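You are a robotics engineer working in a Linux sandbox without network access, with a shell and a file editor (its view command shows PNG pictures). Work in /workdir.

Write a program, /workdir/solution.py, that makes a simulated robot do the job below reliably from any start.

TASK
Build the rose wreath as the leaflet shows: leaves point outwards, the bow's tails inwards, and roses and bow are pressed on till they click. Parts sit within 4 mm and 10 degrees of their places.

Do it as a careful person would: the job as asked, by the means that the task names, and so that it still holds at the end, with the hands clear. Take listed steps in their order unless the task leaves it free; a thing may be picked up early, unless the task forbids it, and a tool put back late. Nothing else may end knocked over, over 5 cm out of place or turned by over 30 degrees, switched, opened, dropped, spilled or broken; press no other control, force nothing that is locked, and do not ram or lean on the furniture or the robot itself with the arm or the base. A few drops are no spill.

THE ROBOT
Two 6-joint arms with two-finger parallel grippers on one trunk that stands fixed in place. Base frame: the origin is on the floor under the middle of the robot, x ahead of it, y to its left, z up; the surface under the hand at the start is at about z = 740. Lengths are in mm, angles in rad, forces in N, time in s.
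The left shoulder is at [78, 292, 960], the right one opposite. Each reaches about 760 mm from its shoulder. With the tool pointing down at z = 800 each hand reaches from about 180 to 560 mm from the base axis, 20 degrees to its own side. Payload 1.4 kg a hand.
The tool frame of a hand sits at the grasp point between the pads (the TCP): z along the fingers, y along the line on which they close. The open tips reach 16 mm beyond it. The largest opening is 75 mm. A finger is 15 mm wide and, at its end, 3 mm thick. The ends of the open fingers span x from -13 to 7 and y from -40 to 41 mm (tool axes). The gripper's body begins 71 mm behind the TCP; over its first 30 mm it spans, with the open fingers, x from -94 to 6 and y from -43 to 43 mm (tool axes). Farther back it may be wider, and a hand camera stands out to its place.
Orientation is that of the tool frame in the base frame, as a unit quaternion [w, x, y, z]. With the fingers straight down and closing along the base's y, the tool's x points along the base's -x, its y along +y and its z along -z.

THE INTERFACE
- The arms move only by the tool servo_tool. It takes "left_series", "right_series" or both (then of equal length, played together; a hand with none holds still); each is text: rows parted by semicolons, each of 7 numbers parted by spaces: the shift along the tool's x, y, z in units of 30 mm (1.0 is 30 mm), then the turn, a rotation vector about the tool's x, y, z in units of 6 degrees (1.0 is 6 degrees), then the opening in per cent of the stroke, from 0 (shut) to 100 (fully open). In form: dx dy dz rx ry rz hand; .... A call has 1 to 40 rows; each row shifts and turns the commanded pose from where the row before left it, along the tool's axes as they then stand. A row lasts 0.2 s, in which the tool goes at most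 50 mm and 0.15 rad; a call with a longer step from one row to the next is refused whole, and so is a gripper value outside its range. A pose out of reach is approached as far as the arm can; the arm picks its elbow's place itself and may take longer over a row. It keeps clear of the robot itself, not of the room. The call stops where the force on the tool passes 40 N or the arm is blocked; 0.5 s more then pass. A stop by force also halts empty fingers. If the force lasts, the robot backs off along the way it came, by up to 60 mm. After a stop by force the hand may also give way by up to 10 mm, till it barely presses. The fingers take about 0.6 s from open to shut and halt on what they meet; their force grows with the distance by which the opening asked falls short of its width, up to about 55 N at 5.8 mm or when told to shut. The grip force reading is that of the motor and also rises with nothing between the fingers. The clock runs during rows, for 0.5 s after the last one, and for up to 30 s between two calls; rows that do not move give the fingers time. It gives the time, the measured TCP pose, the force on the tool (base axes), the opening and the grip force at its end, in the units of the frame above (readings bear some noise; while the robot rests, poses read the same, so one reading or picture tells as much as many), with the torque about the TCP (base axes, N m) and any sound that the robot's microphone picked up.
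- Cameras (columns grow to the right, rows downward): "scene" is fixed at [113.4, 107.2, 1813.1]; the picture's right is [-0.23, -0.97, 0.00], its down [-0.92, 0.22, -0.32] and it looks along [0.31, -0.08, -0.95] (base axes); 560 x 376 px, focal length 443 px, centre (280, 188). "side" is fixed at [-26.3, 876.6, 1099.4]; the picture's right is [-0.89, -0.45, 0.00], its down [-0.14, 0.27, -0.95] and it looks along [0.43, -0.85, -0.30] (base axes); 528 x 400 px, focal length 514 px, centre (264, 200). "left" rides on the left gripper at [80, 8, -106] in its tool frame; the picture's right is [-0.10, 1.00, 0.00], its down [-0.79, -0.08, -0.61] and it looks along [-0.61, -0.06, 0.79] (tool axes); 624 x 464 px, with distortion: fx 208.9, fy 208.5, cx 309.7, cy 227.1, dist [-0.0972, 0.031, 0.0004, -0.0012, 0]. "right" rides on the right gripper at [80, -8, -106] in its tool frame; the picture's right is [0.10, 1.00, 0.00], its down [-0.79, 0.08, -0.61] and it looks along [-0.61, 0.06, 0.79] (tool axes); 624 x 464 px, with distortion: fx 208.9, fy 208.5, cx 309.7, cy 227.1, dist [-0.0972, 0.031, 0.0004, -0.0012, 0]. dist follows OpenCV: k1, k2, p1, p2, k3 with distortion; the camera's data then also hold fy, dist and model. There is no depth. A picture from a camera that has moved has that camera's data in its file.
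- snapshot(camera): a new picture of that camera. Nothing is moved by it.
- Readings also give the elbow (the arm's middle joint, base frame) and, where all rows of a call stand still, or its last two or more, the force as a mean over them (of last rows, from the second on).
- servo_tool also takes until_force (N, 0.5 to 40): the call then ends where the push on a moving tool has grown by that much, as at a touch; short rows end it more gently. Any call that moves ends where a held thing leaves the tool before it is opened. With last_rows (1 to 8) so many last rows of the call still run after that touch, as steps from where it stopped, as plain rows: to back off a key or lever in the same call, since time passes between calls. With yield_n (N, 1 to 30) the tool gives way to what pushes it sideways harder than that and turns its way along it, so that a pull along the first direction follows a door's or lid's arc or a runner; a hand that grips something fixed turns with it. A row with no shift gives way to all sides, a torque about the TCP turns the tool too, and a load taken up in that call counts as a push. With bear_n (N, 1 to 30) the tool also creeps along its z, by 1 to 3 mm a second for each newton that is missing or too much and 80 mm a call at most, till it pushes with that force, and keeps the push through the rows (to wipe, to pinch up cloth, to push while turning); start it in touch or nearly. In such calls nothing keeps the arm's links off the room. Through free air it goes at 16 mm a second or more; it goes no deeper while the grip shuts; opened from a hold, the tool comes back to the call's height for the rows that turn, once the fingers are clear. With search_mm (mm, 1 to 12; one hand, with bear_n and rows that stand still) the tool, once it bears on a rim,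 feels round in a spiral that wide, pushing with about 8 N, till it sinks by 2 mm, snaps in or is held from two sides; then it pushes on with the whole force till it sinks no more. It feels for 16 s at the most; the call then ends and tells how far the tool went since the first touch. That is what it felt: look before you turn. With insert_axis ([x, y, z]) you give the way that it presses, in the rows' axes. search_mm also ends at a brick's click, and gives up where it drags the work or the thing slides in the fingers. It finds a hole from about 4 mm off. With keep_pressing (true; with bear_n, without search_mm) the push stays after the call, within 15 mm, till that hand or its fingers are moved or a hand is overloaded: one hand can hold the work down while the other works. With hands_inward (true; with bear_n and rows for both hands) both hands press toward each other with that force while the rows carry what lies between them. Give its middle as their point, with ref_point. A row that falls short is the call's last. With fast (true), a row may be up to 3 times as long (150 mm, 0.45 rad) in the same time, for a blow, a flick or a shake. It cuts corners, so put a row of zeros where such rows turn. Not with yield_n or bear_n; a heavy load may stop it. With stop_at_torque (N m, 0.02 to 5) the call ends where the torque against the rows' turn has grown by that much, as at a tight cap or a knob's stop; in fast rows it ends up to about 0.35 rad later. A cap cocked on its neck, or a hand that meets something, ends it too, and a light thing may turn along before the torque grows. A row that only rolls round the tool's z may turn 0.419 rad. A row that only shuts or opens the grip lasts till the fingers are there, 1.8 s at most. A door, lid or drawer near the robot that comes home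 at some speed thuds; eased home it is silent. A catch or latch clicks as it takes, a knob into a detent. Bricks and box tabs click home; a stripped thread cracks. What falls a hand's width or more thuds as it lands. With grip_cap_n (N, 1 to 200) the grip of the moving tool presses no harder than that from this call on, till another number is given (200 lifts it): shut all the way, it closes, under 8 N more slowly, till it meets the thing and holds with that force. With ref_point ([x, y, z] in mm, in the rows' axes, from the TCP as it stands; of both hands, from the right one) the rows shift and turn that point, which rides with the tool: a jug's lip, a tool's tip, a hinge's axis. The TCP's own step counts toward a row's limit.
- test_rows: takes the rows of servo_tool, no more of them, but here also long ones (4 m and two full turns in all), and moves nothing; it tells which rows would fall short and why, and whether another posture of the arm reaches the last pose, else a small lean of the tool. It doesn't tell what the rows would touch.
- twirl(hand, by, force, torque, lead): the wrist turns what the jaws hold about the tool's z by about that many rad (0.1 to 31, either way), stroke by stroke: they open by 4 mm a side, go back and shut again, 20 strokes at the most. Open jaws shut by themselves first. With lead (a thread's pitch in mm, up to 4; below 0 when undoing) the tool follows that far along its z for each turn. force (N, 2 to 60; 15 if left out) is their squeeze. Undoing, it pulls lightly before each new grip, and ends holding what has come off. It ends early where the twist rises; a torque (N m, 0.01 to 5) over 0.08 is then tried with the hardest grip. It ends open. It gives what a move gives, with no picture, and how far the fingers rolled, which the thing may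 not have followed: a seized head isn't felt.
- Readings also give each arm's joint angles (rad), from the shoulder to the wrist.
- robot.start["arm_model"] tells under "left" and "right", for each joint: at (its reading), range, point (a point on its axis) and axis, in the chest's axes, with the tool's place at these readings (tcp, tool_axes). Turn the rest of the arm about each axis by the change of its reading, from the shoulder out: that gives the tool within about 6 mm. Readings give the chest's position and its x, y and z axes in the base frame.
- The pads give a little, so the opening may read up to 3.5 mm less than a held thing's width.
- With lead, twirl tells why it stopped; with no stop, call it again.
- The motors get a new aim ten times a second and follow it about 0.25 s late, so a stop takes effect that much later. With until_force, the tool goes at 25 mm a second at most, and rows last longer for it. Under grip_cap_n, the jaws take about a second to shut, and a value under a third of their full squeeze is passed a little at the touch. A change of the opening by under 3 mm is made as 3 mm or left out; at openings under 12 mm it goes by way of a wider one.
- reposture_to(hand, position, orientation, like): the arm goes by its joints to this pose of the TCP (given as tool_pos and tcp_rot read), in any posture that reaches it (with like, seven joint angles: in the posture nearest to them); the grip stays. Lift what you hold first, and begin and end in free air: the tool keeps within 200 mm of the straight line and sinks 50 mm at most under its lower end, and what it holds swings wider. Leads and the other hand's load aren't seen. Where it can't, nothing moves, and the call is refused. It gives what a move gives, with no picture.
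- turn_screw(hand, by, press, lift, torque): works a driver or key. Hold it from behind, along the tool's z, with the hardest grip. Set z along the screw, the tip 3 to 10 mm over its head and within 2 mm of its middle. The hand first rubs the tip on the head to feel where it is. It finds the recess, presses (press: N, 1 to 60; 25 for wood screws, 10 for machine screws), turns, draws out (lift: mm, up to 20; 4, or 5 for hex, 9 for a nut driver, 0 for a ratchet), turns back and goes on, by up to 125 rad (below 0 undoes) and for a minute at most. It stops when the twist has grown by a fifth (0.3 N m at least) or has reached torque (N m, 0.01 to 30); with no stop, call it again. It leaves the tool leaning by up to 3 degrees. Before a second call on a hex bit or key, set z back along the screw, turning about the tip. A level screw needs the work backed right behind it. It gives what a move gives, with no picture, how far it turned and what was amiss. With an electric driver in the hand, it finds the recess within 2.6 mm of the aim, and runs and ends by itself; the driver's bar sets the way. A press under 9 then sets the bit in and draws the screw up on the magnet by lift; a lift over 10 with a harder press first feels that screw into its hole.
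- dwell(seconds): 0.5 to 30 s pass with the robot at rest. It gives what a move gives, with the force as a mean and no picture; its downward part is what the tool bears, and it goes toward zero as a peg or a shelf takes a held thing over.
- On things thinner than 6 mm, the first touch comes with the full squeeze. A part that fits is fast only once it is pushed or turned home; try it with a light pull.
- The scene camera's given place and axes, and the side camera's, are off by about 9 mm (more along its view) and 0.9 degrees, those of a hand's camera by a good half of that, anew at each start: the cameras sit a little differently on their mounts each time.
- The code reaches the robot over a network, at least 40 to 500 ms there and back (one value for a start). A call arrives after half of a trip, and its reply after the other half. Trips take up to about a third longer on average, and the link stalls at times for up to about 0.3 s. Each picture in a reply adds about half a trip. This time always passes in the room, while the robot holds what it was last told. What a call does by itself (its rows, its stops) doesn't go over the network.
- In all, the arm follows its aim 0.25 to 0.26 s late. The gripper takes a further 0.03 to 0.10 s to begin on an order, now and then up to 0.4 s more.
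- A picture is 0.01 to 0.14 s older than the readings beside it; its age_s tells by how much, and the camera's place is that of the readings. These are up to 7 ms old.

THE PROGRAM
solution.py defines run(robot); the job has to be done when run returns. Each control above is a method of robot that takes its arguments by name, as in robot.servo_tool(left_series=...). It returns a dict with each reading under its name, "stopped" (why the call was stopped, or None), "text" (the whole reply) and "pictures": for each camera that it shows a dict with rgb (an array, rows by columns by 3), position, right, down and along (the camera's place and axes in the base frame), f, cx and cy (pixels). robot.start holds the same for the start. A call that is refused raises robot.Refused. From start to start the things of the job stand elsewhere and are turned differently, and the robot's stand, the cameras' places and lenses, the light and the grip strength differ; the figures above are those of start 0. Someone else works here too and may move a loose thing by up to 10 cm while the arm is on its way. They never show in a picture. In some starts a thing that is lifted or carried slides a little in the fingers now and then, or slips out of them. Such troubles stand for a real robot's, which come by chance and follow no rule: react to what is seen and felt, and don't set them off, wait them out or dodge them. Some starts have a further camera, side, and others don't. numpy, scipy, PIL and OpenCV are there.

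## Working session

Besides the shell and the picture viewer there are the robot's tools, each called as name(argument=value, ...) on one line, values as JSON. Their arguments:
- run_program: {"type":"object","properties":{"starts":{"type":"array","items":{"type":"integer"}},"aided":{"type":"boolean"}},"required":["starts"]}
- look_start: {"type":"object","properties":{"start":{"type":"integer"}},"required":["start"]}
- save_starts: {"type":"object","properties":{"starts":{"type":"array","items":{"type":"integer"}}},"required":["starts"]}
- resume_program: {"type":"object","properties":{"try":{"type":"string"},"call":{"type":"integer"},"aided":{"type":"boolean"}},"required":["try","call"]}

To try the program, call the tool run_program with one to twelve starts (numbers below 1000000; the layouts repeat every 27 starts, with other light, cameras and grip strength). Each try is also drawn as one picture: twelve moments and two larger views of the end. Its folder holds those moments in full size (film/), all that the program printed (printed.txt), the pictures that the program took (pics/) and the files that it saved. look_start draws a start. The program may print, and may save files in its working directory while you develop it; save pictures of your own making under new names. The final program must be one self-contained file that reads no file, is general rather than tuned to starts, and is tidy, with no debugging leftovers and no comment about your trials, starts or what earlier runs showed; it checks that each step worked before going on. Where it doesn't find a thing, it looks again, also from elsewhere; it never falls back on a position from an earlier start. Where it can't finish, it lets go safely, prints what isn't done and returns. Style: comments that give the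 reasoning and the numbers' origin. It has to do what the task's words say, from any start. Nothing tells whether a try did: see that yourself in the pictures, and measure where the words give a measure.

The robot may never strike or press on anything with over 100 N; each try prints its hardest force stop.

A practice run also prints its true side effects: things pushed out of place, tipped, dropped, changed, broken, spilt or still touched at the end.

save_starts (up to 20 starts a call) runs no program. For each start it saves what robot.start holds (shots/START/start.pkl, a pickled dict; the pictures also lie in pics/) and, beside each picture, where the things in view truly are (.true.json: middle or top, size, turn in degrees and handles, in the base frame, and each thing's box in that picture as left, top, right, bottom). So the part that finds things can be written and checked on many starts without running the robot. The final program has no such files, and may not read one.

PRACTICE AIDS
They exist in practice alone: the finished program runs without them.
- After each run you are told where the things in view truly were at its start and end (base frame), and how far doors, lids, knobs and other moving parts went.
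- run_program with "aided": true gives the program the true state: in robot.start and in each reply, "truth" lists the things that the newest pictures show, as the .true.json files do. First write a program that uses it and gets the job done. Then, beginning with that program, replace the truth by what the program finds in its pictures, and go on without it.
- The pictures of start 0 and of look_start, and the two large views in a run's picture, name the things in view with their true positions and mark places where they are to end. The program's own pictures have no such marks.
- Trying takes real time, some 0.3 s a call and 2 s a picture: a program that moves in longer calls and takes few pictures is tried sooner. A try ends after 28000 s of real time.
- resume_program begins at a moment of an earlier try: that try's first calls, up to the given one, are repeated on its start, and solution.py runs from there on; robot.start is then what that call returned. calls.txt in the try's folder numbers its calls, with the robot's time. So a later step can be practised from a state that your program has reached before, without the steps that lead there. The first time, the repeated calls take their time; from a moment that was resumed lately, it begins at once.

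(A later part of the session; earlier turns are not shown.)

```bash
cd /workdir && cat src/h_bench.py src/f_space.py
```

```text
# ---------------------------------------------------------------- the bench: moving about and looking

class Part:
    """One of the sixteen parts; once it sits on an arc, its pose follows that arc's."""

    def __init__(self, kind, T):
        self.kind, self.shape, self.host, self.local = kind, SHAPES[kind], None, T
        self.seat, self.setbacks, self.pushes = None, 0, 0
        self.failed = set()  # the arms and grips with which it could not be fitted

    @property
    def T(self):
        return self.local if self.host is None else self.host.T @ self.local

    @T.setter
    def T(self, T):
        self.local = T if self.host is None else inv(self.host.T) @ T

    @property
    def middle(self):
        return apply(self.T, self.shape.middle)


class Bench:
    """Both arms, and what is known of the table and the things on it."""

    def __init__(self, robot):
        self.robot = robot
        self.arms = [Arm(robot, "left"), Arm(robot, "right")]
        self.parts, self.ground, self.calibration, self.scene_pose = [], Heights(), None, None
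        self.tints = {}  # for each camera, the colours of the table and of the boards

    def other(self, arm):
        return self.arms[arm is self.arms[0]]

    def nearest_arm(self, point):
        return min(self.arms, key=lambda arm: np.linalg.norm(arm.kin.foot - point[:2]))

    def things(self, *skipped):
        skipped += tuple(arm.load for arm in self.arms)
        return [(part.shape, part.T) for part in self.parts if part not in skipped]

    def around(self, point, *skipped, radius=190):
        return [(shape, T) for shape, T in self.things(*skipped) if np.linalg.norm(apply(T, shape.middle) - point) < radius]

    def heights(self, *skipped):
        return self.ground.including(self.things(*skipped))

    def airspace(self):
        """The heights for moving about: a part, 33 mm high, may lie anywhere, since things get moved unseen."""
        return Heights(np.maximum(self.heights().top, np.minimum(self.ground.top, BOARD_TOP) + 33))

    # ---- moving

    def route(self, arm, goal, heights, balls=None):
        """The lowest free way to a pose: up, across with the joints turning evenly, and down."""
        start, seat, width = arm.tool, arm.seat(), max(arm.width, arm.opening * 0.75)
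        least = min(-0.04, arm.room(start) - 0.01, arm.room(goal) - 0.01)
        low, high = sorted((start[2, 3], goal[2, 3]))
        for level in (low, high, *(high + rise for rise in (12, 25, 40, 60, 90, 130, 190))):
            first, last = (self.raised(arm, T, level) for T in (start, goal))
            ends = arm.kin.inverse(inv(seat) @ np.array([first, last]))
            if not arm.kin.reaches(ends[1]):
                continue
            count = int(np.abs((ends[1] - ends[0]) * [1, 1, 1, 0.8, 0.6, 0.6]).max() / 0.04) + 1
            swept = np.array([seat @ arm.kin.forward(q) for q in np.linspace(*ends, 2 * (count // 2) + 3)])
            even = swept.copy()
            even[:, 2, 3] = np.linspace(first[2, 3], last[2, 3], len(even))
            for across in (even, swept):
                # The tool strays by about a centimetre on the move; the ends may lie closer than that beside something tall.
                free = heights.free(across, width, 12, 7)
                if level > high + 30:
                    close = np.linalg.norm(across[:, None, :3, 3] - across[[0, -1], :3, 3], axis=2).min(1) < 40
                    free[close] = heights.free(across[close], width, -4, 7)
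                if arm.room(across).min() > least and free.all() and (not arm.load or heights.clears(across @ arm.hold, arm.load.shape.sparse, 14, 8).all()):
                    legs = [(start, first, line(start, first, 25)), (first, last, across[2::2]), (last, goal, line(last, goal, 25))]
                    legs = [arm.posture(leg) for A, B, leg in legs if gap(A, B)[0] + 100 * gap(A, B)[1] > 1]
                    berth = balls and min(30, apart(arm_balls(arm, arm.q), balls) - 12)
                    if not balls or all(apart(arm_balls(arm, q), balls) > berth for leg in legs for q in leg):
                        return legs
        return None

    def raised(self, arm, T, level):
        """A pose lifted to a level; an arm that is nearly stretched out draws in as it rises."""
        rise, inward = max(0, level - T[2, 3]), unit(np.r_[arm.kin.foot - T[:2, 3], 0])
        options = np.array([shifted(T, rise * (UP + share * inward)) for share in (0, 0.25, 0.5, 0.8)])
        return options[np.minimum(arm.room(options), min(0, arm.room(T) - 0.01)).argmax()]

    def back_off(self, arm, heights, balls):
        """Rise out of a tight place, away from the other arm."""
        options = [line(arm.tool, shifted(arm.tool, 45.0 * way), 15) for way in grid([-2, -1, 0, 1, 2], [-2, -1, 0, 1, 2], [1, 2])]
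        gaps = [min(apart(arm_balls(arm, q), balls) for q in arm.posture(path[2::2]))
                if arm.room(path[-1]) > 0 and heights.free(path[2:], arm.width).all() else -np.inf for path in options]
        if max(gaps) > min(30, apart(arm_balls(arm, arm.q), balls)):
            arm.go(options[np.argmax(gaps)][-1], step=20)

    def travel(self, arm, goal):
        """Bring an arm to a pose; the other one first makes way, unless it holds a part."""
        other, heights = self.other(arm), self.airspace()
        if not other.load and goal is not arm.parking:
            with contextlib.suppress(Trouble):
                self.park(other)
        balls = arm_balls(other, other.q)
        legs = self.route(arm, goal, heights, balls)
        if legs is None:
            self.back_off(arm, heights, balls)
            legs = self.route(arm, goal, heights, balls)
        if legs is None:
            raise Trouble("no free way for the %s arm" % arm.side)
        for leg in legs:
            arm.follow(leg, rest=1)

    def park(self, arm):
        other = self.other(arm)
        if gap(arm.tool, arm.parking)[0] > 40:
            if not other.load and self.route(arm, arm.parking, self.airspace(), arm_balls(other, other.q)) is None:
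                self.travel(other, other.parking)
            self.travel(arm, arm.parking)

    # ---- looking

    def snap(self, arm, learn=False):
        """A picture by a hand's camera; the boards' edges in it can refine the calibration."""
        reply = self.robot.snapshot(camera=arm.side)
        picture = reply["pictures"][arm.side]
        arm.note(camera_pose(picture) @ inv(arm.mount))
        view = View(picture, arm.camera(arm.q, arm.slack)[0], *self.tints.get(arm.side, ()))
        view.arm, view.q, view.slack, view.width = arm, arm.q, arm.slack, arm.width
        view = view.behind([(hand_shape(round(each.width)), each.tool) for each in self.arms])
        if learn:
            self.calibration.measure(view.behind(self.things()))
            self.calibration.solve(1)
            view.T = arm.camera(arm.q, arm.slack)[0]
        note(self, view, reply)  #DEV
        return view

    def overview(self):
        """A picture by the scene camera, with both arms out of its way."""
        for arm in self.arms:
            self.park(arm)
        return View(self.robot.snapshot(camera="scene")["pictures"]["scene"], self.scene_pose, *self.tints.get("scene", ()))

    def viewpoints(self, arm, targets, distances, wish, heights):
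        """Free poses from which the camera sees some points, the best first; wish gives the cost of each direction to look from."""
        target, other, sightlines = targets.mean(0), self.other(arm), self.heights()
        R = leaning(arm, target, grid(np.arange(-0.5, 1.3, 0.2), np.arange(-0.9, 0.91, 0.3), np.arange(-1.8, 1.9, 0.36)))
        # The fingers hide the lower half of the picture; these directions lie in the upper one.
        sights = [distance * unit(np.array([a, b, 1.0])) for distance in distances for a in (-0.3, -0.12) for b in (-0.5, 0, 0.5)]
        T = np.concatenate([stack(R, target - R @ (arm.eye[:3, 3] + sight)) for sight in sights])
        T = T[arm.room(T) > 0.06]
        T = T[heights.free(T, 75, 20, 12)]
        if not len(T):
            return
        eyes, postures = (T @ arm.eye)[:, :3, 3], arm.posture(T)
        rays = targets[:, None] + (eyes[:, None] - targets)[:, :, None] * np.linspace(0.2, 1, 12)[:, None]
        blocked = rays[..., 2] < sightlines.under(rays, 4)
        balls = arm_balls(other, other.q)
        if other.load:  # the balls are made smaller, as what they hold has gaps
            blocked |= (np.linalg.norm(rays[..., None, :] - balls[0][1:], axis=-1) < 0.75 * balls[1][1:]).any(-1)
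        hidden = blocked.any(2).mean(1)
        costs = wish(unit(eyes - target)) + np.linalg.norm(eyes - target, axis=1) / 250 + 0.08 * np.abs(postures - arm.q).max(1) + 4 * hidden
        for i in np.argsort(costs):
            # A hand that is watched still has to sink and lean, hence the wide berth.
            if hidden[i] < 0.65 and (not other.load or apart(arm_balls(arm, postures[i]), balls) > 45):
                self.last = costs[i], hidden[i], np.linalg.norm(eyes[i] - target), unit(eyes[i] - target)  #DEV
                yield T[i]

    def stand(self, targets, wish, arms, distances=(165, 215, 290)):
        """Bring the first of some arms that can see some points to its viewpoint, and give that arm."""
        heights = self.airspace()
        for arm in arms:
            other = self.other(arm)
            for T in itertools.islice(self.viewpoints(arm, np.reshape(targets, (-1, 3)), distances, wish, heights), 0, 24, 4):
                if self.route(arm, T, heights, other.load and arm_balls(other, other.q)) is not None:
                    self.travel(arm, T)
                    return arm
        raise Trouble("no viewpoint")

    def close_views(self, point, count=2):
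        """Pictures of a point from steeply above, and then from other sides."""
        arm, views = self.nearest_arm(point), []
        for _ in range(count):
            had = unit(np.reshape([view.T[:3, 3] - point for view in views], (-1, 3)))
            wish = lambda ways: 3 * np.maximum(ways @ had.T - 0.6, 0).sum(1) + np.abs(ways[:, 2] - (0.65 if views else 0.9)) * (1 if views else 3)
            views.append(self.snap(self.stand(point, wish, [arm, self.other(arm)]), learn=True))
        return views

    # ---- getting to know the table

    def calibrate(self):
        """Find the two boards from above, learn the arms' errors from pictures of them, and map the table."""
        for arm in self.arms:
            arm.swing(arm.parking)
        scene, turns = self.overview(), np.arange(-24, 25, 2) * DEG
        first = find_board(scene, (280, -560), (620, 680), turns)[1]
        sides = ((-620, first[1] - 380), (first[1] + 380, 740))  # the gap between the boards is wider than the wreath
        second = max((find_board(scene, (280, low), (620, high), turns) for low, high in sides if low < high), key=lambda found: found[0])[1]
        boards = sorted((first, second), key=lambda place: -place[1])
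        self.calibration, views = Calibration(self.arms, boards), []
        for arm, own in zip(self.arms, boards):
            for between_boards, distance, roll, out, side in Calibration.POSTURES:
                target = np.r_[np.mean(boards, 0)[:2] if between_boards else own[:2], TABLE]
                R = leaning(arm, target, grid(out + np.arange(0, 0.8, 0.1), [side * arm.sign], [roll * arm.sign]))
                T = stack(R, target - R @ (arm.eye[:3, 3] + distance * np.array([-0.2, 0, 0.98])))
                for reachable in T[arm.room(T) > 0.1][:1]:
                    arm.swing(reachable)
                    views.append(self.snap(arm))
            arm.swing(arm.parking)
            views.append(self.snap(arm))
        self.calibration.start(views)
        boards = self.calibration.boards
        guesses = [Guess(BOARD, lying(place), loose(1e-3, 1e-5), [scene], trust=on_top) for place in boards]
        fit(guesses, (12, 8, 5, 3, 2, 2), [loose(12, 0.016)])
        scene.T = self.scene_pose = guesses[0].views[0].T
        points = np.vstack([apply(lying(place, BOARD_TOP), at_height(grid(*[np.arange(-100, 101, 8)] * 2), 0)) for place in boards])
        for name, own in (("scene", [scene]), *((arm.side, [view for view in views if view.arm is arm]) for arm in self.arms)):
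            board = np.median(np.concatenate([view.board_tints(points) for view in own]))
            self.tints[name] = np.median([view.wood for view in own], 0), board
            for view in own:
                view.board = board
        self.ground = map_table([scene] + views, boards)
        for arm in self.arms:  # no picture shows the table under a parked hand, but there is room, as the hand is there
            under = self.ground.within(arm.parking[:3, 3], 200)
            self.ground.top[under] = np.minimum(self.ground.top, np.maximum(Heights().top, arm.parking[2, 3] - 60))[under]
        return [scene] + views

    def missing(self):
        return [kind for kind, count in STOCK.items() for _ in range(count - sum(part.kind == kind for part in self.parts))]

    def recount(self, views):
        """Find missing parts in some pictures; whatever is doubtful in them gets a closer look."""
        find_parts(views, self.ground, self.things, self.missing, self.close_views, lambda kind, T: self.parts.append(Part(kind, T)))

    def hunt(self):
        """Look all over the table for missing parts."""
        views, boards = [self.overview()], self.calibration.boards
        for y in np.linspace(boards[0, 1] + 130, boards[1, 1] - 190, 4):
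            for x in boards[:, 0].mean() + np.array([-130, 170]):
                point = np.array([x, y, BOARD_TOP]) + np.r_[np.random.uniform(-30, 30, 2), 0]
                with contextlib.suppress(Trouble):
                    views.append(self.snap(self.stand(point, lambda ways: 3 - 3 * ways[:, 2], [self.nearest_arm(point)], (270, 330)), learn=True))
        self.recount(views)

    def inspect(self, part, hints=()):
        """Measure a loose part's pose from near by; if it is not there any more, look for it."""
        views = self.close_views(part.middle)
        for last in (False, True):
            near = [view.behind(self.around(part.middle, part)) for view in views]
            quality, _, T = search([part.kind], part.middle, 25 if last else 12, near, self.heights(part), [part.T, *hints])
            mark(views, "look %.2f" % quality, (part.kind, T))  #DEV
            if quality > (FOUND if last else SURE):
                part.T = T
                return
            if not last:
                views += self.close_views(part.middle, 3)[1:]
        self.parts.remove(part)
        self.recount(views)
        raise Trouble("the %s is not where it was" % NAMES[part.kind])
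# ---------------------------------------------------------------- room to move

def stack(R, p):
    """Poses from stacks of rotations and places."""
    T = np.zeros(np.broadcast_shapes(np.shape(R)[:-2], np.shape(p)[:-1]) + (4, 4))
    T[..., :3, :3], T[..., :3, 3], T[..., 3, 3] = R, p, 1
    return T


def spread_out(T, points):
    """The same points carried by each pose of a stack."""
    return points.astype(np.float32) @ T[:, :3, :3].transpose(0, 2, 1).astype(np.float32) + T[:, None, :3, 3].astype(np.float32)


def grid(*axes):
    return np.stack(np.meshgrid(*axes, indexing="ij"), -1).reshape(-1, len(axes))


def finger_back(z):
    """The tool's x at a finger's sloping back; its straight front is at 7 and its end at z = 16."""
    return np.interp(z, [-64, -45, -20, 4, 16], [-94.5, -56.5, -34.5, -13.5, -7])


def finger_points(depths, spacing):
    """Points on both faces of both fingers of a shut gripper."""
    return np.array([[x, side * y, z] for z in depths for side in (-1, 1)
                     for x in np.linspace(finger_back(z), 7, int((7 - finger_back(z)) / spacing) + 2)
                     for y in (0.01, np.interp(z, [-64, -45, -20, 4, 16], [24, 21, 8, 4.5, 3]))])


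TIPS = finger_points((16, 12, 7, 1, -5, -11), 5)
PLATES = finger_points((-21, -33, -45, -55, -64), 14)
BODY = np.vstack([grid(np.linspace(-94, 6, 8), np.linspace(-45, 45, 7), [-72]),  # the rail
                  *(circle(radius, z, 14, (-44, 0)) for radius, z in ((45, -95), (32, -115), (50, -138), (62, -160), (62, -195))),
                  grid(np.linspace(0, 70, 6), [0], [-111]),  # the camera's rod, and its cube of 24 mm
                  grid([-12, 12], [-20, 0, 20], [-12, 12]) @ rot_y(-0.66).T + [87.3, 0, -115.5]])
WRIST = np.array([-44.0, 0, -166])  # a motor stands out from here, away from the robot
# Balls that hold a hand, for keeping the two arms apart: x, y, z and radius.
BALLS = np.array([[0, 0, 0, 42], [-25, 0, -42, 62], [-44, 0, -85, 70], [*WRIST, 70], [35, 0, -111, 25], [87, 0, -115, 28]])


def arm_balls(arm, q):
    tool, joints, axes = arm.kin.chain(q)
    joints[1:4] -= np.outer((joints[1:4] - joints[0]) @ axes[1], axes[1])
    across = np.cross(UP, unit(joints[3] - joints[0]))
    over = unit(np.cross(joints[3] - joints[2], across))  # the forearm runs above the line of its joints
    motor = apply(tool, WRIST) + 65 * unit(np.cross(tool[:3, 2], across))
    links = np.vstack([np.linspace(joints[1], joints[2], 5), np.linspace(joints[2], joints[3], 6) + 25 * over, joints[3], motor])
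    return np.vstack([apply(tool, BALLS[:, :3]), links]), np.r_[BALLS[:, 3], np.full(len(links), 52)]


def apart(first, second):
    """The gap between two sets of balls."""
    return (np.linalg.norm(first[0][:, None] - second[0], axis=2) - first[1][:, None] - second[1]).min()


class Heights:
    """The height of whatever stands on each spot of the table."""

    CELL, CORNER, SIZE = 2.0, np.array([60.0, -820.0]), np.array([450, 820])

    def __init__(self, top=None, table=None):
        if top is None:
            top = np.full(self.SIZE, TABLE, np.float32)
            top[:54] = 888  # the arms keep clear of the robot's own bar, which test_rows shows to end at x = 168
        self.top, self.table = top, table  # the second tells which spots belong to the work space on the table
        self.grown = {}

    def cells(self, points):
        return tuple(np.clip(((points[..., i] - self.CORNER[i]) / self.CELL + 0.5).astype(int), 0, self.SIZE[i] - 1) for i in (0, 1))

    def within(self, point, radius):
        return np.linalg.norm(np.moveaxis(np.indices(self.SIZE), 0, 2) * self.CELL + self.CORNER - point[:2], axis=2) < radius

    def including(self, things):
        top = self.top.copy()
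        for shape, T in things:
            points = apply(T, shape.surface)
            np.maximum.at(top, self.cells(points), points[:, 2])
        return Heights(np.maximum(top, cv2.medianBlur(top, 3)), self.table)

    def under(self, points, radius=0):
        """The greatest height within a radius of each point."""
        size = 2 * max(round(radius / self.CELL), 0) + 1
        if size not in self.grown:
            self.grown[size] = cv2.dilate(self.top, cv2.getStructuringElement(cv2.MORPH_ELLIPSE, (size, size)))
        return self.grown[size][self.cells(points)]

    def room(self, places, level):
        """How far from each place the top stays at a level."""
        flat = (np.abs(self.top - level) < 1) & self.table
        return self.CELL * cv2.distanceTransform(flat.astype(np.uint8), cv2.DIST_L2, 5)[self.cells(places)]

    def clears(self, T, points, beside, above, widths=None):
        """For each pose, whether these points keep their distances; widths opens points on the fingers."""
        world = spread_out(T, points)
        if widths is not None:
            world += np.sign(points[:, 1:2]).astype(np.float32) * (T[:, None, :3, 1] * np.reshape(widths, (-1, 1, 1)) / 2).astype(np.float32)
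        return (world[..., 2] - self.under(world, beside)).min(1, initial=np.inf) > above

    def free(self, T, widths, beside=0, above=0):
        """For each tool pose, whether the hand touches nothing; the distances add to the least ones."""
        motor = spread_out(T, WRIST[None])[:, 0] + 60 * unit([1, 0, 0] - T[:, :3, 2] * T[:, :1, 2])
        widths, free = np.broadcast_to(widths, len(T)), motor[:, 2] - self.under(motor, 56) > 45
        for points, side, top, opens in ((TIPS, 2, 1, True), (BODY, 8, 4, False), (PLATES, 8, 3, True)):
            free[free] = self.clears(T[free], points, side + beside, top + above, widths[free] if opens else None)
        return free
```

```bash
cd /workdir && cat src/i_wreath.py src/j_fitting.py
```

```text
# ---------------------------------------------------------------- the wreath

# The leaves' tips reach to 133 mm from the ring's middle; more is cleared, as the ring slides while it is built.
WREATH_RADIUS, PLACE_RADIUS = 135.0, 146.0
# The middles of the dovetail (towards the quarter before) and of the socket (towards the next one), on an arc.
# A joint can be pulled 2 mm apart; they coincide when it is half way.
JOINTS = {way: pose(rot_z(45 * way * DEG), [*polar(RING_MID, 45 * way, 0.5 * way - 6), 0]) for way in (-1, 1)}
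JOINT_PLAY = loose([0.4, 0.7, 0.3], [0.01, 0.01, 0.02])


class Seat:
    """Where one part belongs: its quarter of the ring, counted anticlockwise from the loop, and its pose on that arc."""

    def __init__(self, kind, quarter, radius=None, degrees=0.0):
        self.kind, self.quarter, self.degrees, self.part = kind, quarter, degrees, None
        self.local = np.eye(4) if radius is None else pose(rot_z(degrees * DEG), [*polar(radius, degrees), RING_TOP])


def leaflet():
    """The leaflet's steps.  A leaf's x points outwards; so does the bow's, which turns its tails inwards."""
    plain = (1, 2, 3)
    return {"the looped arc": [Seat("looped", 0)],
            "the two side arcs": [Seat("plain", 1), Seat("plain", 3)],
            "the last arc": [Seat("plain", 2)],
            "the five leaves": [Seat("leaf", 0, SLOT_RADIUS, angle) for angle in SLOTS["looped"]]
            + [Seat("leaf", quarter, SLOT_RADIUS) for quarter in plain],
            "the orange roses": [Seat("orange", quarter, RING_MID, PEGS["plain"][0]) for quarter in plain],
            "the white roses": [Seat("white", quarter, RING_MID, PEGS["plain"][1]) for quarter in plain],
            "the bow": [Seat("bow", 0, RING_MID)]}


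def flattened(T):
    return lying([*T[:2, 3], heading_of(T)])


def sharp_edged(points):
    """On a dressed arc, the petals' outline is less exact than the rest."""
    return np.where(points[:, 2] > PEG_TOP + 0.1, 0.3, 1)


def distances(part, places):
    """How near a part comes to each of some places on the table."""
    return np.linalg.norm(apply(part.T, part.shape.sparse)[:, None, :2] - places, axis=2).min(0)


class Wreath:
    """What has been built so far, and where it lies."""

    def __init__(self, bench):
        self.bench, self.steps, self.site = bench, leaflet(), None
        self.seats = sum(self.steps.values(), [])

    @property
    def arcs(self):
        return {seat.quarter: seat.part for seat in self.seats if seat.part and seat.kind in ARCS}

    @property
    def frame(self):
        return self.arcs[0].T if self.arcs else self.site

    def undone(self):
        return [name for name, seats in self.steps.items() if not all(seat.part for seat in seats)]

    def neighbours(self, quarter):
        return {way: self.arcs[(quarter + way) % 4] for way in (-1, 1) if (quarter + way) % 4 in self.arcs}

    def place(self, seat):
        """A seat's pose; that of an arc follows from its neighbours."""
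        if seat.kind not in ARCS and seat.quarter in self.arcs:
            return self.arcs[seat.quarter].T @ seat.local
        options = [arc.T @ JOINTS[-way] @ inv(JOINTS[way]) for way, arc in self.neighbours(seat.quarter).items()]
        options = options or [self.frame @ pose(rot_z(seat.quarter * np.pi / 2))]
        return between(options[0], options[-1], 0.5) @ seat.local

    def holds(self, seat, T):
        """Whether a part with this pose sits in a seat, with some of the allowed 4 mm and 10 degrees to spare."""
        middle, place = pose(None, SHAPES[seat.kind].middle), self.place(seat)
        if seat.kind == "looped":  # it may lie anywhere near the place that was chosen
            return gap(T, flattened(T))[1] < 3 * DEG and abs((T @ middle)[2, 3] - TABLE - middle[2, 3]) < 3.2 and gap(T, place)[0] < 12
        distance, angle = gap(T @ middle, place @ middle)
        say("    holds", seat.kind, seat.quarter, (inv(place @ middle) @ T @ middle)[:3, 3], rotvec((inv(place) @ T)[:3, :3]) / DEG)  #DEV
        return distance < 3.2 and (tilt_of(T) if seat.kind in ROSES else angle) < 8 * DEG

    def fill(self, seat, part):
        T = part.T
        seat.part, part.seat, part.host = part, seat, None if seat.kind in ARCS else self.arcs[seat.quarter]
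        part.T = flattened(T) if seat.kind in ARCS else T

    def empty(self, seat):
        part, T = seat.part, seat.part.T
        seat.part = part.seat = part.host = None
        part.T = T

    def choose_site(self):
        """A place between the boards, well within both arms' reach, from which few parts have to be cleared away."""
        boards = self.bench.calibration.boards
        places = grid(boards[:, 0].mean() + np.arange(-50, 71, 10), np.arange(boards[1, 1], boards[0, 1], 6))
        # A finger at the ring's outside needs 119 mm from its middle.
        costs = 0.5 * np.maximum(119 - self.bench.ground.room(places, TABLE), 0) + np.linalg.norm(places - [390, 40], axis=1) / 50
        for part in self.bench.parts:
            costs += (part.kind != "looped") * (distances(part, places) < PLACE_RADIUS) * (1 + 2 * part.setbacks)
        self.site = lying([*places[costs.argmin()], 0])

    def measure(self, views, part, T, spread, reaches, expected=None):
        """Fit a part and the ring together, and update the ring; gives the part's guess and the ring's share of outline found.

        The last camera is taken as exact, so that everything comes out as that arm reckons, whatever its small errors."""
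        bench, middle = self.bench, self.frame[:3, 3]
        arcs = {quarter: arc for quarter, arc in self.arcs.items() if arc is not part}
        roses = [seat for seat in self.seats if seat.kind in ROSES and seat.part not in (None, part)]
        views = [view.behind(bench.around(middle, part, *arcs.values(), *(seat.part for seat in roses), radius=240)) for view in views]
        ring = [(dressed(arc.kind, tuple((seat.kind, seat.degrees) for seat in roses if seat.quarter == quarter)), arc.T) for quarter, arc in arcs.items()]
        # One arc on another makes no edge to go by.
        hiding = ring if part.kind in ARCS else [(seat.part.shape, seat.part.T) for seat in roses]
        guesses = [Guess(part.shape, T, spread, [view.behind(hiding) for view in views], expected=expected)]
        for number, (shape, known) in enumerate(ring):
            others = [view.behind([(part.shape, T)] + ring[:number] + ring[number + 1:]) for view in views]
            guesses.append(Guess(shape, flattened(known), loose([4, 4, 1.5], [0.005, 0.005, 0.04]), others, middle, sharp_edged))
        numbers = {quarter: number + 1 for number, quarter in enumerate(arcs)}
        ties = [(numbers[k], numbers[(k + 1) % 4], JOINTS[1], JOINTS[-1], JOINT_PLAY) for k in numbers if (k + 1) % 4 in numbers]
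        fit(guesses, reaches, [loose(1.2, 0.003)] * (len(views) - 1) + [loose(0.01, 1e-5)], ties)
        share = sum(guess.met.sum() for guess in guesses[1:]) / max(sum(guess.shown.sum() for guess in guesses[1:]), 10) if arcs else 1
        moved = [twist(arc.T, guess.T, arc.middle)[[0, 1, 2]].round(1) for arc, guess in zip(arcs.values(), guesses[1:])]  #DEV
        say("    measure", (twist(T, guesses[0].T, apply(T, part.shape.middle)) / ([1] * 3 + [DEG] * 3)), guesses[0].met.round(), guesses[0].shown.round(), "ring %.2f" % share, *moved)  #DEV
        if share > 0.4:
            for arc, guess in zip(arcs.values(), guesses[1:]):
                arc.T = guess.T
        mark(guesses[0].views, "measure", (part.kind, guesses[0].T), *[(arc.kind, arc.T) for arc in arcs.values()])  #DEV
        return guesses[0], share

    def relocate(self, views):
        """Find the wreath again after it has been shifted as a whole."""
        middle, rng = self.frame[:3, 3], np.random.default_rng()
        best, spread = np.eye(4)[None], np.array([60, 60, 0.3])
        for blur in (8, 5, 3, 1.5, 0):
            x, y, turn = (rng.normal(size=(1500, 3)) * spread).T
            R = Rotation.from_rotvec(np.outer(turn, UP)).as_matrix()
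            moves = best[rng.integers(len(best), size=1500)] @ stack(R, middle - R @ middle + np.c_[x, y, 0 * x])
            scores = sum(cover(seat.part.shape, views, middle, blur)(moves @ seat.part.T) for seat in self.seats if seat.part)
            best, spread = moves[np.argsort(-scores)[:10]], spread / 2.5
        for arc in self.arcs.values():
            arc.T = best[0] @ arc.T
# ---------------------------------------------------------------- fitting one part

ROUGH, FINE = (8, 5, 3, 2, 2), (5, 3, 2, 2)  # how far from an outline edges are looked for, in pixels, round by round


def slip(arm, size):
    """The covariance of a held part's move: it mostly slides between the pads, or turns about the line on which they close."""
    M = freedoms(arm.tool @ pose(None, [0, 0, 8]), apply(arm.tool @ arm.hold, arm.load.shape.middle))
    return M @ loose([size, size / 2, size], np.array([0.03, 0.06, 0.03]) * size) @ M.T


def held_pose(arm, views):
    """The held part's guess; if it is not where it was in the fingers, other poses are tried."""
    shape, expected, best = arm.load.shape, arm.tool @ arm.anchor, None
    for attempt, move in enumerate(np.random.default_rng().multivariate_normal(np.zeros(6), slip(arm, 4.5), 30)):
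        T = nudge(expected, move, apply(expected, shape.middle)) if attempt else arm.tool @ arm.hold
        guess = Guess(shape, T, slip(arm, 4 if attempt else 1.5), views, expected=expected)
        fit([guess], ROUGH)
        guess.worth = guess.share * guess.met.sum() * (1 if attempt else 1.25)  # a slip needs clear evidence
        best = max(best or guess, guess, key=lambda each: each.worth)
        if attempt in (0, 10, 20) and best.best_share > (0.6 if attempt == 0 else 0.5):
            break
    say("    held", attempt, twist(arm.tool @ arm.hold, best.T, apply(best.T, shape.middle)) / ([1] * 3 + [DEG] * 3), best.met.round(), best.shown.round())  #DEV
    mark(views, "held %.2f" % best.share, (arm.load.kind, best.T))  #DEV
    return best


def screened(ways, point, screens):
    """For each direction, whether one of some points stands in the way of seeing a point from there."""
    along = ways @ (screens - point).T
    return ((along > 0) & (((screens - point) ** 2).sum(1) - along ** 2 < 4.5 ** 2)).any(1)


def offsets(count, spacing):
    """Aims for one attempt after another: the middle twice, then a spiral round it."""
    numbers = np.maximum(np.arange(count) - 1, 0)
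    return spacing * np.sqrt(numbers)[:, None] * np.c_[np.cos(2.4 * numbers), np.sin(2.4 * numbers), 0 * numbers]


def leaf_tilt(side, share=1.0):
    """A leaf goes in with its blades raised and one side down, so that a corner of its tab leads."""
    return rot_y(-20 * DEG * share) @ rot_x(20 * DEG * share * side)


class Fitting:
    """Brings a held part into its seat.  The arm can place it to a millimetre or so, which the fits only just allow;
    so both cameras measure it against the ring before each attempt, and its depth afterwards tells whether it went in."""

    def __init__(self, wreath, arm, seat):
        self.wreath, self.bench, self.arm, self.seat = wreath, wreath.bench, arm, seat
        self.part, self.witness = arm.load, None

    @property
    def now(self):
        return self.arm.tool @ self.arm.hold

    def go(self, T, within=None, step=4.0, touching=False):
        self.arm.go(T @ inv(self.arm.hold), within, step, touching)

    def arrive(self, T, points):
        """Carry the part to a pose over its seat, and have the other hand's camera watch some points of it from the side."""
        bench, arm, shape = self.bench, self.arm, self.part.shape
        bench.travel(arm, T @ inv(arm.hold))
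        body = shape.sparse[np.linalg.norm(shape.sparse[:, None] - points, axis=2).min(1) > 16]
        screens = np.vstack([apply(T, body), apply(arm.tool, Shape(fingers(arm.width), 50).sparse)])
        watched, seated = apply(T, points), apply(self.wreath.place(self.seat), points)
        own = unit((arm.tool @ arm.eye)[:3, 3] - seated.mean(0))

        def wish(ways):
            return 2.5 * ((ways @ own) ** 2 + np.abs(ways[:, 2] - 0.5) + np.mean([screened(ways, point, screens) for point in watched], 0))

        with contextlib.suppress(Trouble):  # one camera will do if it must
            self.witness = bench.stand(np.vstack([seated + 8 * UP, seated + 28 * UP]), wish, [bench.other(arm)], (215, 265, 320, 390))
        say("   witness", *(np.round(x, 1) for x in (bench.last if self.witness else [])), "own", own)  #DEV
        self.gauge(1.5, ROUGH)
        arm.anchor = arm.hold

    def views(self):
        return [self.bench.snap(arm) for arm in (self.witness, self.arm) if arm]

    def gauge(self, doubt=0.7, reaches=FINE):
        """Measure the ring, and the part in the fingers, where it may have slid from its anchor by so many mm.

        Were the anchor moved each time, the part would creep along whichever way the pictures tell the least of."""
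        arm, views = self.arm, self.views()
        guess, ring = self.wreath.measure(views, self.part, self.now, slip(arm, doubt), reaches, arm.tool @ arm.anchor)
        if ring < 0.4:
            self.wreath.relocate([view.behind([(self.part.shape, self.now)]) for view in views])
            self.wreath.measure(views, self.part, self.now, slip(arm, doubt), ROUGH)
            raise Trouble("the wreath has moved")
        slipped = guess.surprise > 3.5
        if guess.best_share < 0.45:
            T = held_pose(arm, guess.views).T
            slipped = gap(T, guess.T)[0] > 2
            guess = self.wreath.measure(views, self.part, T, slip(arm, 1.5), ROUGH)[0] if slipped else guess
        if guess.best_share < 0.3:
            raise Trouble("the %s is not seen in the fingers" % NAMES[self.part.kind])
        arm.hold = inv(arm.tool) @ guess.T
        say("      off anchor", twist(arm.tool @ arm.anchor, guess.T, guess.pivot) / ([1] * 3 + [DEG] * 3), "%.1f" % guess.surprise, slipped)  #DEV
        if slipped:
            arm.anchor = arm.hold

    # ---- arcs

    def arc_pose(self, heights, pinned, offset):
        """The pose with its two joints at these heights over their places, one of them exactly over its own."""
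        place, neighbours = self.wreath.place(self.seat), self.wreath.neighbours(self.seat.quarter)
        ends = {way: (neighbours[way].T @ JOINTS[-way] if way in neighbours else place @ JOINTS[way])[:3, 3] + heights[way] * UP for way in JOINTS}
        chord, own = unit(ends[1] - ends[-1]), (JOINTS[1] - JOINTS[-1])[:3, 3]
        R = rot_z(np.arctan2(chord[1], chord[0])) @ rot_y(-np.arcsin(chord[2])) @ rot_z(-np.arctan2(own[1], own[0]))
        return pose(R, ends[pinned] + offset - R @ JOINTS[pinned][:3, 3])

    def join_arc(self):
        """Lower the arc half way into one joint after the other, then right down.  An end that waits is kept clear by a tilt."""
        ways, clear, half = list(self.wreath.neighbours(self.seat.quarter)), RING_TOP + 2.2, 6.5
        joint = lambda way: self.wreath.neighbours(self.seat.quarter)[way].T @ JOINTS[-way]
        over = shifted(self.wreath.place(self.seat), (clear + 12) * UP)
        self.arrive(over, np.array([JOINTS[way][:3, 3] + RING_TOP * UP for way in ways]))
        waiting = ways
        for offset in offsets(5 + 4 * len(ways), 0.6):
            way = waiting[0]
            offset = offset - 0.5 * way * joint(way)[:3, 1]  # the dovetail is chamfered, but the arcs' ends are not
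            far = (clear + 9, clear) if -way in waiting else (half + 1, half) if -way in ways else (clear, half)
            self.go(self.arc_pose({way: clear + 1, -way: far[0]}, way, offset), 1.0)
            self.gauge()
            self.go(self.arc_pose({way: clear, -way: far[0]}, way, offset), 0.7)
            say("   arc over", way, offset, (inv(joint(way)) @ self.now @ JOINTS[way])[:3, 3])  #DEV
            self.go(self.arc_pose({way: half, -way: far[1]}, way, offset), step=2, touching=True)
            self.gauge(1.0, ROUGH)
            say("   arc down", *[(inv(joint(w)) @ self.now @ JOINTS[w])[:3, 3] for w in ways], self.arm.force)  #DEV
            waiting = [each for each in ways if (self.now @ JOINTS[each] - joint(each))[2, 3] > RING_TOP - 3.3]
            if not waiting:
                return self.go(self.arc_pose({-1: -1, 1: -1}, way, 0), step=2, touching=True)
        raise Trouble("the arc does not go into its joint")

    # ---- leaves

    def plant_leaf(self, side):
        """The tab has only half a millimetre of play.  Tilted, its lowest corner finds the slot from 1.5 mm off,
        slides down into the slot's own corner and sinks by 3 mm; only then is it raised upright."""
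        arm, mirror = self.arm, np.array([1, side, 1])
        corner, slot_corner = np.array([-1.2, -2.95 * side, -TAB]), np.array([-1.75, -3.55 * side, 0])

        def at(x, y, z, share=1.0):
            R = leaf_tilt(side, share)
            return self.wreath.place(self.seat) @ pose(R, slot_corner + mirror * [x, y, z] - R @ corner)

        def where():
            return (apply(inv(self.wreath.place(self.seat)) @ self.now, corner) - slot_corner) * mirror

        def push(force, *poses, onset=-1.0):
            """More than some 4 N would turn the leaf in the fingers; much more than 1 N sideways would drag it out again."""
            path = np.vstack([line(A @ inv(arm.hold), B @ inv(arm.hold), 0.8) for A, B in zip((self.now,) + poses, poses)])
            strain = arm.strain(apply(self.now, corner), self.wreath.place(self.seat)[:3, :3] @ (mirror * force))
            arm.follow(arm.posture(path) + np.outer(ramp(np.arange(1, len(path) + 1) / len(path), onset, onset + 0.5), strain), touching=True)
            self.gauge(1.0, ROUGH)
            say("   leaf", force, where())  #DEV
            return where()

        self.arrive(at(2, 3.6, 18), np.array([[0, 0, -8.0], [0, 0, -2]]))
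        for x, y, _ in offsets(10, 0.8) + [1.9, 3.4, 0]:
            self.go(at(x, y, 4.5), 1.2)
            self.gauge()
            self.go(at(x, y, 2.5), 0.7)
            say("   leaf over", where())  #DEV
            x, y, z = push([-0.45, -0.45, -1.8], at(x, y, -1.5), at(x - 0.9, y - 2.5, -3.2), onset=0.5)
            for force in (0.8, 1.2):
                if -2.4 < z < -0.2 and -1 < x < 3.5:
                    x, y, z = push([-0.45, -force, -1.8], at(x - 0.3, y - 1.5, z - 1.5))
            if z < -1.5:
                x, y, z = push([-0.2, -0.2, -2], *(at(x - 0.25 * k, y - 0.25 * k, z - 0.7 * k, 1 - k / 3) for k in (1, 2, 3)))
            before = 0
            while -9.5 < z < min(-3, before - 0.5):
                before, (x, y, z) = z, push([0, 0, -1], at(x, y, -TAB - 1, 0), onset=0.5)
            if z < -6:
                return
            self.go(shifted(self.now, (5 - z) * UP))
        raise Trouble("the leaf does not go into its slot")

    # ---- roses and bow

    def press_on(self, T):
        """Set the socket on the peg, where it sinks to a detent 2 mm short of home, and press till it clicks."""
        host = self.wreath.arcs[self.seat.quarter]
        local = inv(host.T) @ T
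        at = lambda offset: shifted(host.T @ local, offset)
        height = lambda: (self.now - at(0))[2, 3]
        self.arrive(at(40 * UP), np.array([[0, 0, 3.0]]))  # from this height the hand's own camera still sees the peg
        self.arm.clicked, drift = False, np.zeros(3)  # how the joints' friction bends the way down
        for offset in offsets(10, 0.8):
            self.go(at(offset - drift + 12 * UP), 1.5, step=6)
            self.gauge()
            self.go(at(offset - drift + 10 * UP), 0.7)
            over = self.now
            say("   peg over", (self.now - at(0))[:3, 3])  #DEV
            self.go(at(offset - drift + 1.5 * UP), step=2, touching=True)
            say("   peg down", (self.now - at(0))[:3, 3], self.arm.force)  #DEV
            drift += 0.4 * ((self.now - over)[:3, 3] * [1, 1, 0] - drift)
            if 4.5 < height() < 6:  # on top of the peg it stays at 7 mm; this may be the socket's mouth
                self.arm.press(self.now[:3, 3], (6,))
                say("   peg pushed", (self.now - at(0))[:3, 3])  #DEV
            if height() <= 4.5:
                self.arm.press(self.now[:3, 3], (8, 14, 20, 26, 32))
            if self.arm.clicked:
                return
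        raise Trouble("the %s does not click on" % NAMES[self.part.kind])
```

```bash
cd /workdir && cat src/d_shapes.py && cat exps/dev.py && cat hard.py && cat log.sh
```

```text
# ---------------------------------------------------------------- the things

def prism(material, *layers):
    """A closed mesh over convex polygons with equally many corners."""
    n, points, faces = len(layers[0]), np.vstack(layers).astype(float), []
    top = len(points) - n
    for low in range(0, top, n):
        for i in range(n):
            a, b = low + i, low + (i + 1) % n
            faces += [[a, b, b + n], [a, b + n, a + n]]
    for i in range(1, n - 1):
        faces += [[0, i + 1, i], [top, top + i, top + i + 1]]
    faces = np.array(faces)
    outward = (np.cross(points[faces[:, 0]], points[faces[:, 1]]) * points[faces[:, 2]]).sum() > 0
    return material, points, faces if outward else faces[:, ::-1]


def at_height(points, z):
    return np.c_[np.array(points), np.full(len(points), z)]


def circle(radius, z, corners=12, middle=(0, 0)):
    angles = np.arange(corners) * 2 * np.pi / corners
    return at_height(np.c_[np.cos(angles), np.sin(angles)] * radius + middle, z)


def block(material, low, high):
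    corners = [[low[0], low[1]], [high[0], low[1]], [high[0], high[1]], [low[0], high[1]]]
    return prism(material, at_height(corners, low[2]), at_height(corners, high[2]))


def polar(radius, degrees, ahead=0.0):
    return (rot_z(degrees * DEG) @ [radius, ahead, 0])[:2]


# All sizes were measured from close pictures of the parts.  An arc's frame is at the middle of the ring, on the
# underside, with the arc across its x: the dovetail is at -45 degrees, the socket at +45.
RING_IN, RING_OUT, RING_MID, RING_TOP = 63.0, 97.2, 80.0, 13.6
PEG_TOP, SLOT_RADIUS, TAB = 21.6, 87.0, 11.3
PEGS = {"looped": [0.0], "plain": [-23.1, 23.1]}
SLOTS = {"looped": [-28.2, 28.2], "plain": [0.0]}
BOARD_HALF = np.array([130.2, 115.3])


def arc_pieces(kind, covered=()):
    depth, pieces = 11.9, []
    rims = [[polar(np.sqrt(r * r - depth ** 2), 45, -depth)] + [polar(r, a) for a in (21.6, 8.6, -8.3, -21.2, -45)]
            for r in (RING_IN, RING_OUT)]
    for i in range(5):
        (near, far), ends = rims[0][i:i + 2], [np.arctan2(y, x) / DEG for x, y in rims[1][i:i + 2]]
        corners = [near] + [polar(RING_OUT, a) for a in np.linspace(*ends, 5)] + [far]
        pieces.append(prism("green", at_height(corners, 0), at_height(corners, RING_TOP)))

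    def dovetail(chamfer, z):
        neck, head, length = 5.0 - chamfer, 8.5 - 1.5 * chamfer, 12.2 - chamfer
        return at_height([polar(RING_MID + u, -45, -v) for u, v in ((-neck, 0), (neck, 0), (head, length), (-head, length))], z)

    pieces.append(prism("green", dovetail(1, 0), dovetail(0, 1.5), dovetail(0, RING_TOP - 1.5), dovetail(1, RING_TOP)))
    for side, radius, rim in ((-1, RING_IN, rims[0]), (1, RING_OUT, rims[1])):
        jaw = [polar(radius, 45), polar(RING_MID + side * 5.65, 45), polar(RING_MID + side * 9.55, 45, -depth), rim[0]]
        pieces.append(prism("green", at_height(jaw, 0), at_height(jaw, RING_TOP)))
    for angle in set(PEGS[kind]) - set(covered):
        layers = ((2.85, RING_TOP), (2.85, PEG_TOP - 1), (1.85, PEG_TOP))
        pieces.append(prism("brass", *(circle(r, z, 12, polar(RING_MID, angle)) for r, z in layers)))
    for angle in SLOTS[kind]:
        corners = [polar(SLOT_RADIUS + 1.75 * u, angle, 3.55 * v) for u, v in ((-1, -1), (1, -1), (1, 1), (-1, 1))]
        pieces.append(("dark", at_height(corners, RING_TOP + 0.02), [[0, 1, 2], [0, 2, 3]]))
    if kind == "looped":
        turn = np.linspace(-2.7, 2.7, 15)
        pieces.append(sheet("red", [at_height(np.c_[113 + 17 * np.cos(turn), 11.2 * np.sin(turn)], z) for z in (5, 12)]))
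    return pieces


def sheet(material, grid):
    """An open mesh over a grid of points."""
    rows, columns = np.shape(grid)[:2]
    corners = [i * columns + j for i in range(rows - 1) for j in range(columns - 1)]
    faces = [face for a in corners for face in ([a, a + columns, a + columns + 1], [a, a + columns + 1, a + 1])]
    return material, np.reshape(grid, (-1, 3)), faces


def leaf_pieces():
    """The frame is where the tab meets the collar, z up the stem and x towards the blades' tips."""
    pieces = [block("black", [-1.2, -2.95, -TAB], [1.2, 2.95, 0]), block("black", [-1.5, -3.45, 0], [1.5, 3.45, 8.5])]
    s = np.array([0, 0.08, 0.2, 0.34, 0.5, 0.66, 0.8, 0.92, 1])
    half = 9.39 * np.abs(np.sin(np.pi * s ** 0.85)) ** 0.83 + np.where(s == 0, 1.5, 0.15)
    rib = 7.49 + 27.25 * s - 16.24 * s * s + 1.59 * s * (1 - s) * (1 - 2 * s)
    blade = np.stack([np.c_[48.16 * s, k * half - 4 * s * (1 - s), rib + 0.14 * abs(k) * half] for k in (-1, 0, 1)], 1)
    blade = blade @ rot_z(0.32).T + [-1.07, 1.66, 0]
    return pieces + [sheet("green", blade * [1, side, 1]) for side in (-1, 1)]


def rose_pieces(colour):
    """The frame is at the mouth of the socket, z up through the flower."""
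    profile = ((12.9, 7.6), (17.0, 15), (22.5, 19.3), (17.9, 27), (12.3, 30))
    return [prism("green", circle(13.1, 0, 20), circle(13.1, 7.6, 20)), prism(colour, *(circle(r, z, 20) for r, z in profile))]


def bow_pieces():
    """The frame is at the mouth of the socket, z up, the tails towards -x."""
    knot = [(-6.8, 8), (-9.7, 18), (-6.8, 27), (0, 28), (6.8, 27), (9.7, 18), (6.8, 8)]
    loop = [(3, 16.8), (24.9, 8.4), (29.3, 11.1), (31.3, 16.5), (29.3, 22.7), (24.9, 25.8)]
    tail = [(-5.6, 2.9, 13.7, 4.6), (-18.4, 9.3, 13.6, 5.8), (-32.2, 16.2, 9.6, 7.3), (-46, 23, 13, 8.7)]
    pieces = [prism("red", circle(12.9, 0, 20), circle(12.9, 8, 20)), prism("red", *([[x, y, z] for x, z in knot] for y in (-7, 7)))]
    for side in (-1, 1):
        pieces.append(prism("red", *([[k * (3.4 + 0.276 * y), side * y, z] for y, z in loop] for k in (-1, 1))))
        pieces.append(sheet("red", [[[x + 0.42 * k * w, side * (y + 0.92 * k * w), z] for k in (-1, 1)] for x, y, z, w in tail]))
    return pieces


SHAPES = {"looped": Shape(arc_pieces("looped")), "plain": Shape(arc_pieces("plain")), "leaf": Shape(leaf_pieces(), 1.5),
          "orange": Shape(rose_pieces("orange")), "white": Shape(rose_pieces("white")), "bow": Shape(bow_pieces())}
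BOARD = Shape([block("grey", [*-BOARD_HALF, 0], [*BOARD_HALF, BOARD_TOP - TABLE])], spacing=6)


@functools.lru_cache
def dressed(kind, roses):
    """An arc with roses, each given as its colour and angle.  They hide the pegs, and in their stead show how the ring is turned."""
    seated = [(material, points + [*polar(RING_MID, angle), RING_TOP], faces) for colour, angle in roses for material, points, faces in rose_pieces(colour)]
    return Shape(arc_pieces(kind, [angle for _, angle in roses]) + seated)


def finger_piece(side):
    """One finger of a shut gripper in the tool frame: at each z its back, front, inner face and outer rib."""
    layers = ((12.8, -3.9, 6.6, 0.0, 2.8), (4, -13.2, 6.1, 0.1, 4.4), (-20, -34.3, 8.2, 1.3, 8.1),
              (-45, -56.2, 6.4, 2.8, 21.0), (-63.7, -94.4, 9.1, 3.1, 24.1))
    return prism("black", *(at_height(np.array([[back, inner], [front, inner], [front, outer], [back, inner + 2]]) * [1, side], z)
                            for z, back, front, inner, outer in layers))


def fingers(width):
    return [(material, points + [0, side * width / 2, 0], faces)
            for side in (-1, 1) for material, points, faces in [finger_piece(side)]]


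@functools.lru_cache(maxsize=8)
def hand_shape(width):
    """What a hand hides in a picture: the fingers, the rail and the body."""
    half = max(50, width / 2 + 27)
    return Shape(fingers(width) + [block("black", [-95, -half, -85], [10, half, -57]),
                                   block("black", [-80, -35, -200], [-10, 35, -85])], spacing=50)
import pickle,time,os,json,traceback,resource
np.set_printoptions(precision=1,suppress=True,linewidth=250)
class Counted:
    def __init__(s,r,n=0): s.r,s.n,s.start,s.Refused,s.truth=r,n,r.start,r.Refused,r.start.get('truth')
    def __getattr__(s,name):
        f=getattr(s.r,name)
        def g(**k):
            s.n+=1; r=f(**k)
            if r.get('truth'): s.truth=r['truth']
            odd=[l for l in r['text'].split('\n') if l and not re.match(r'clock|chest|.* joints allow a turn|(left|right)_(tool_pos|tcp_rot|ft_force|ft_torque|width|grip_force|joint angles|elbow|mean force):',l)]
            if odd and name!='snapshot': say('  !!',str(odd)[:300])
            return r
        return g
ROBOT=None
def say(*a):
    with open('log.txt','a') as f: print('%4d'%ROBOT.n,*a,file=f)
def note(b,view,reply): view.picture['call']=ROBOT.n; view.picture['cam']=view.arm.side
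def mark(views,tag,*items):
    with open('marks.pkl','ab') as f:
        for v in views:
            if 'call' in v.picture: pickle.dump(dict(call=v.picture['call'],cam=v.picture['cam'],T=v.T,hidden=cv2.imencode('.png',v.hidden)[1],wood=v.wood,board=v.board,tag=tag,items=[i for i in items if i[0]]),f)
class Pk(pickle.Pickler):
    def persistent_id(s,o):
        if o is ROBOT: return 'robot'
        if isinstance(o,Shape): return 'S'+next(k for k in SHAPES if SHAPES[k] is o)
        if isinstance(o,type) and o.__module__==__name__: return 'C'+o.__name__
class Un(pickle.Unpickler):
    def persistent_load(s,p): return ROBOT if p=='robot' else SHAPES[p[1:]] if p[0]=='S' else globals()[p[1:]]
def checkpoint(b):
    import gzip
    b.bench.ground.grown={}
    with gzip.open('state%d.pkl'%ROBOT.n,'wb',1) as f: Pk(f).dump(b)
    say('--- cpu %.0f real %.0f mem %d'%(time.process_time(),time.time()-T0,resource.getrusage(0).ru_maxrss/1024))
def restore(path):
    import gzip
    b=Un(gzip.open(path,'rb')).load()
    for a in b.bench.arms:
        b.bench.ground.top[:54]=888
        if a.load: grasps_of(a.load.kind).opening(np.array([a.grasp]))
    return b
T0=time.time(); RESUME=None; STOP=None
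def run(robot):
    global ROBOT
    cv2.setNumThreads(1)
    ROBOT=Counted(robot,RESUME[1] if RESUME else 0)
    try:
        if RESUME: b=restore('/workdir/runs/%s/state%d.pkl'%RESUME)
        else: b=Builder(ROBOT); b.survey(); say('missing',b.bench.missing())
        if STOP:
            adv=Builder.advance; Builder.advance=lambda s:not STOP(s) and adv(s)
        b.build(); checkpoint(b)
        if not STOP: b.finish()
    except SystemExit: pass
    except Exception: print(traceback.format_exc()[-300:]); say(traceback.format_exc())
from side import *
def cases():
    for run,xys in (('048_start5',[[586,-241]]),('049_start6',[[492,-25],[671,-28]]),('049_start7',[[637,-190],[644,-111]]),('049_start4',[[654,365],[734,-132]]),('049_start10',[[215,-173],[223,-261],[573,-129]]),('049_start2',[[536,-80]]),
            ('050_start7',[[644,-263]]),('050_start10',[[222,-143]]),('050_start4',[[682,-145]]),('050_start2',[[520,-50]]),('050_start21',[[524,-289]])):
        b=sided(run)[0] if run<'050' else last_state(run)
        for xy in xys: yield run,b,min(b.bench.parts,key=lambda p:np.linalg.norm(p.middle[:2]-xy))
if __name__=='__main__':
  for run,b,p in cases():
    pl=b.planner(p,True)[1]; t=time.time(); cost,arm,g,T=pl.plan(); G=pl.grasps; more=''
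    if arm:
        c,_,U,seat=pl.deliver(arm,np.array([g]),G.held[[g]],np.zeros(1)); more='g%d/%.1f lean %.0f -> %s up %s'%(G.grip[g],G.costs[g],180-tilt_of(T)/DEG,seat,(U@inv(G.held[g].astype(float)))[2,:3])
    print(run[4:],p.middle.round(),'T%.0f'%(tilt_of(p.T)/DEG),'%.1f (%.1fs)'%(cost,time.time()-t),more or why(b,p))
# log.sh RUN [grep -E pattern] : log without the routine lines
grep -v -E "^ *[0-9]+ +(find|--- cpu|measure|holds|before|width|held 0|settle)" /workdir/runs/$1/log.txt | grep -E "${2:-.}" | cut -c1-${3:-170} | sed -E 's/  +/ /g'
```

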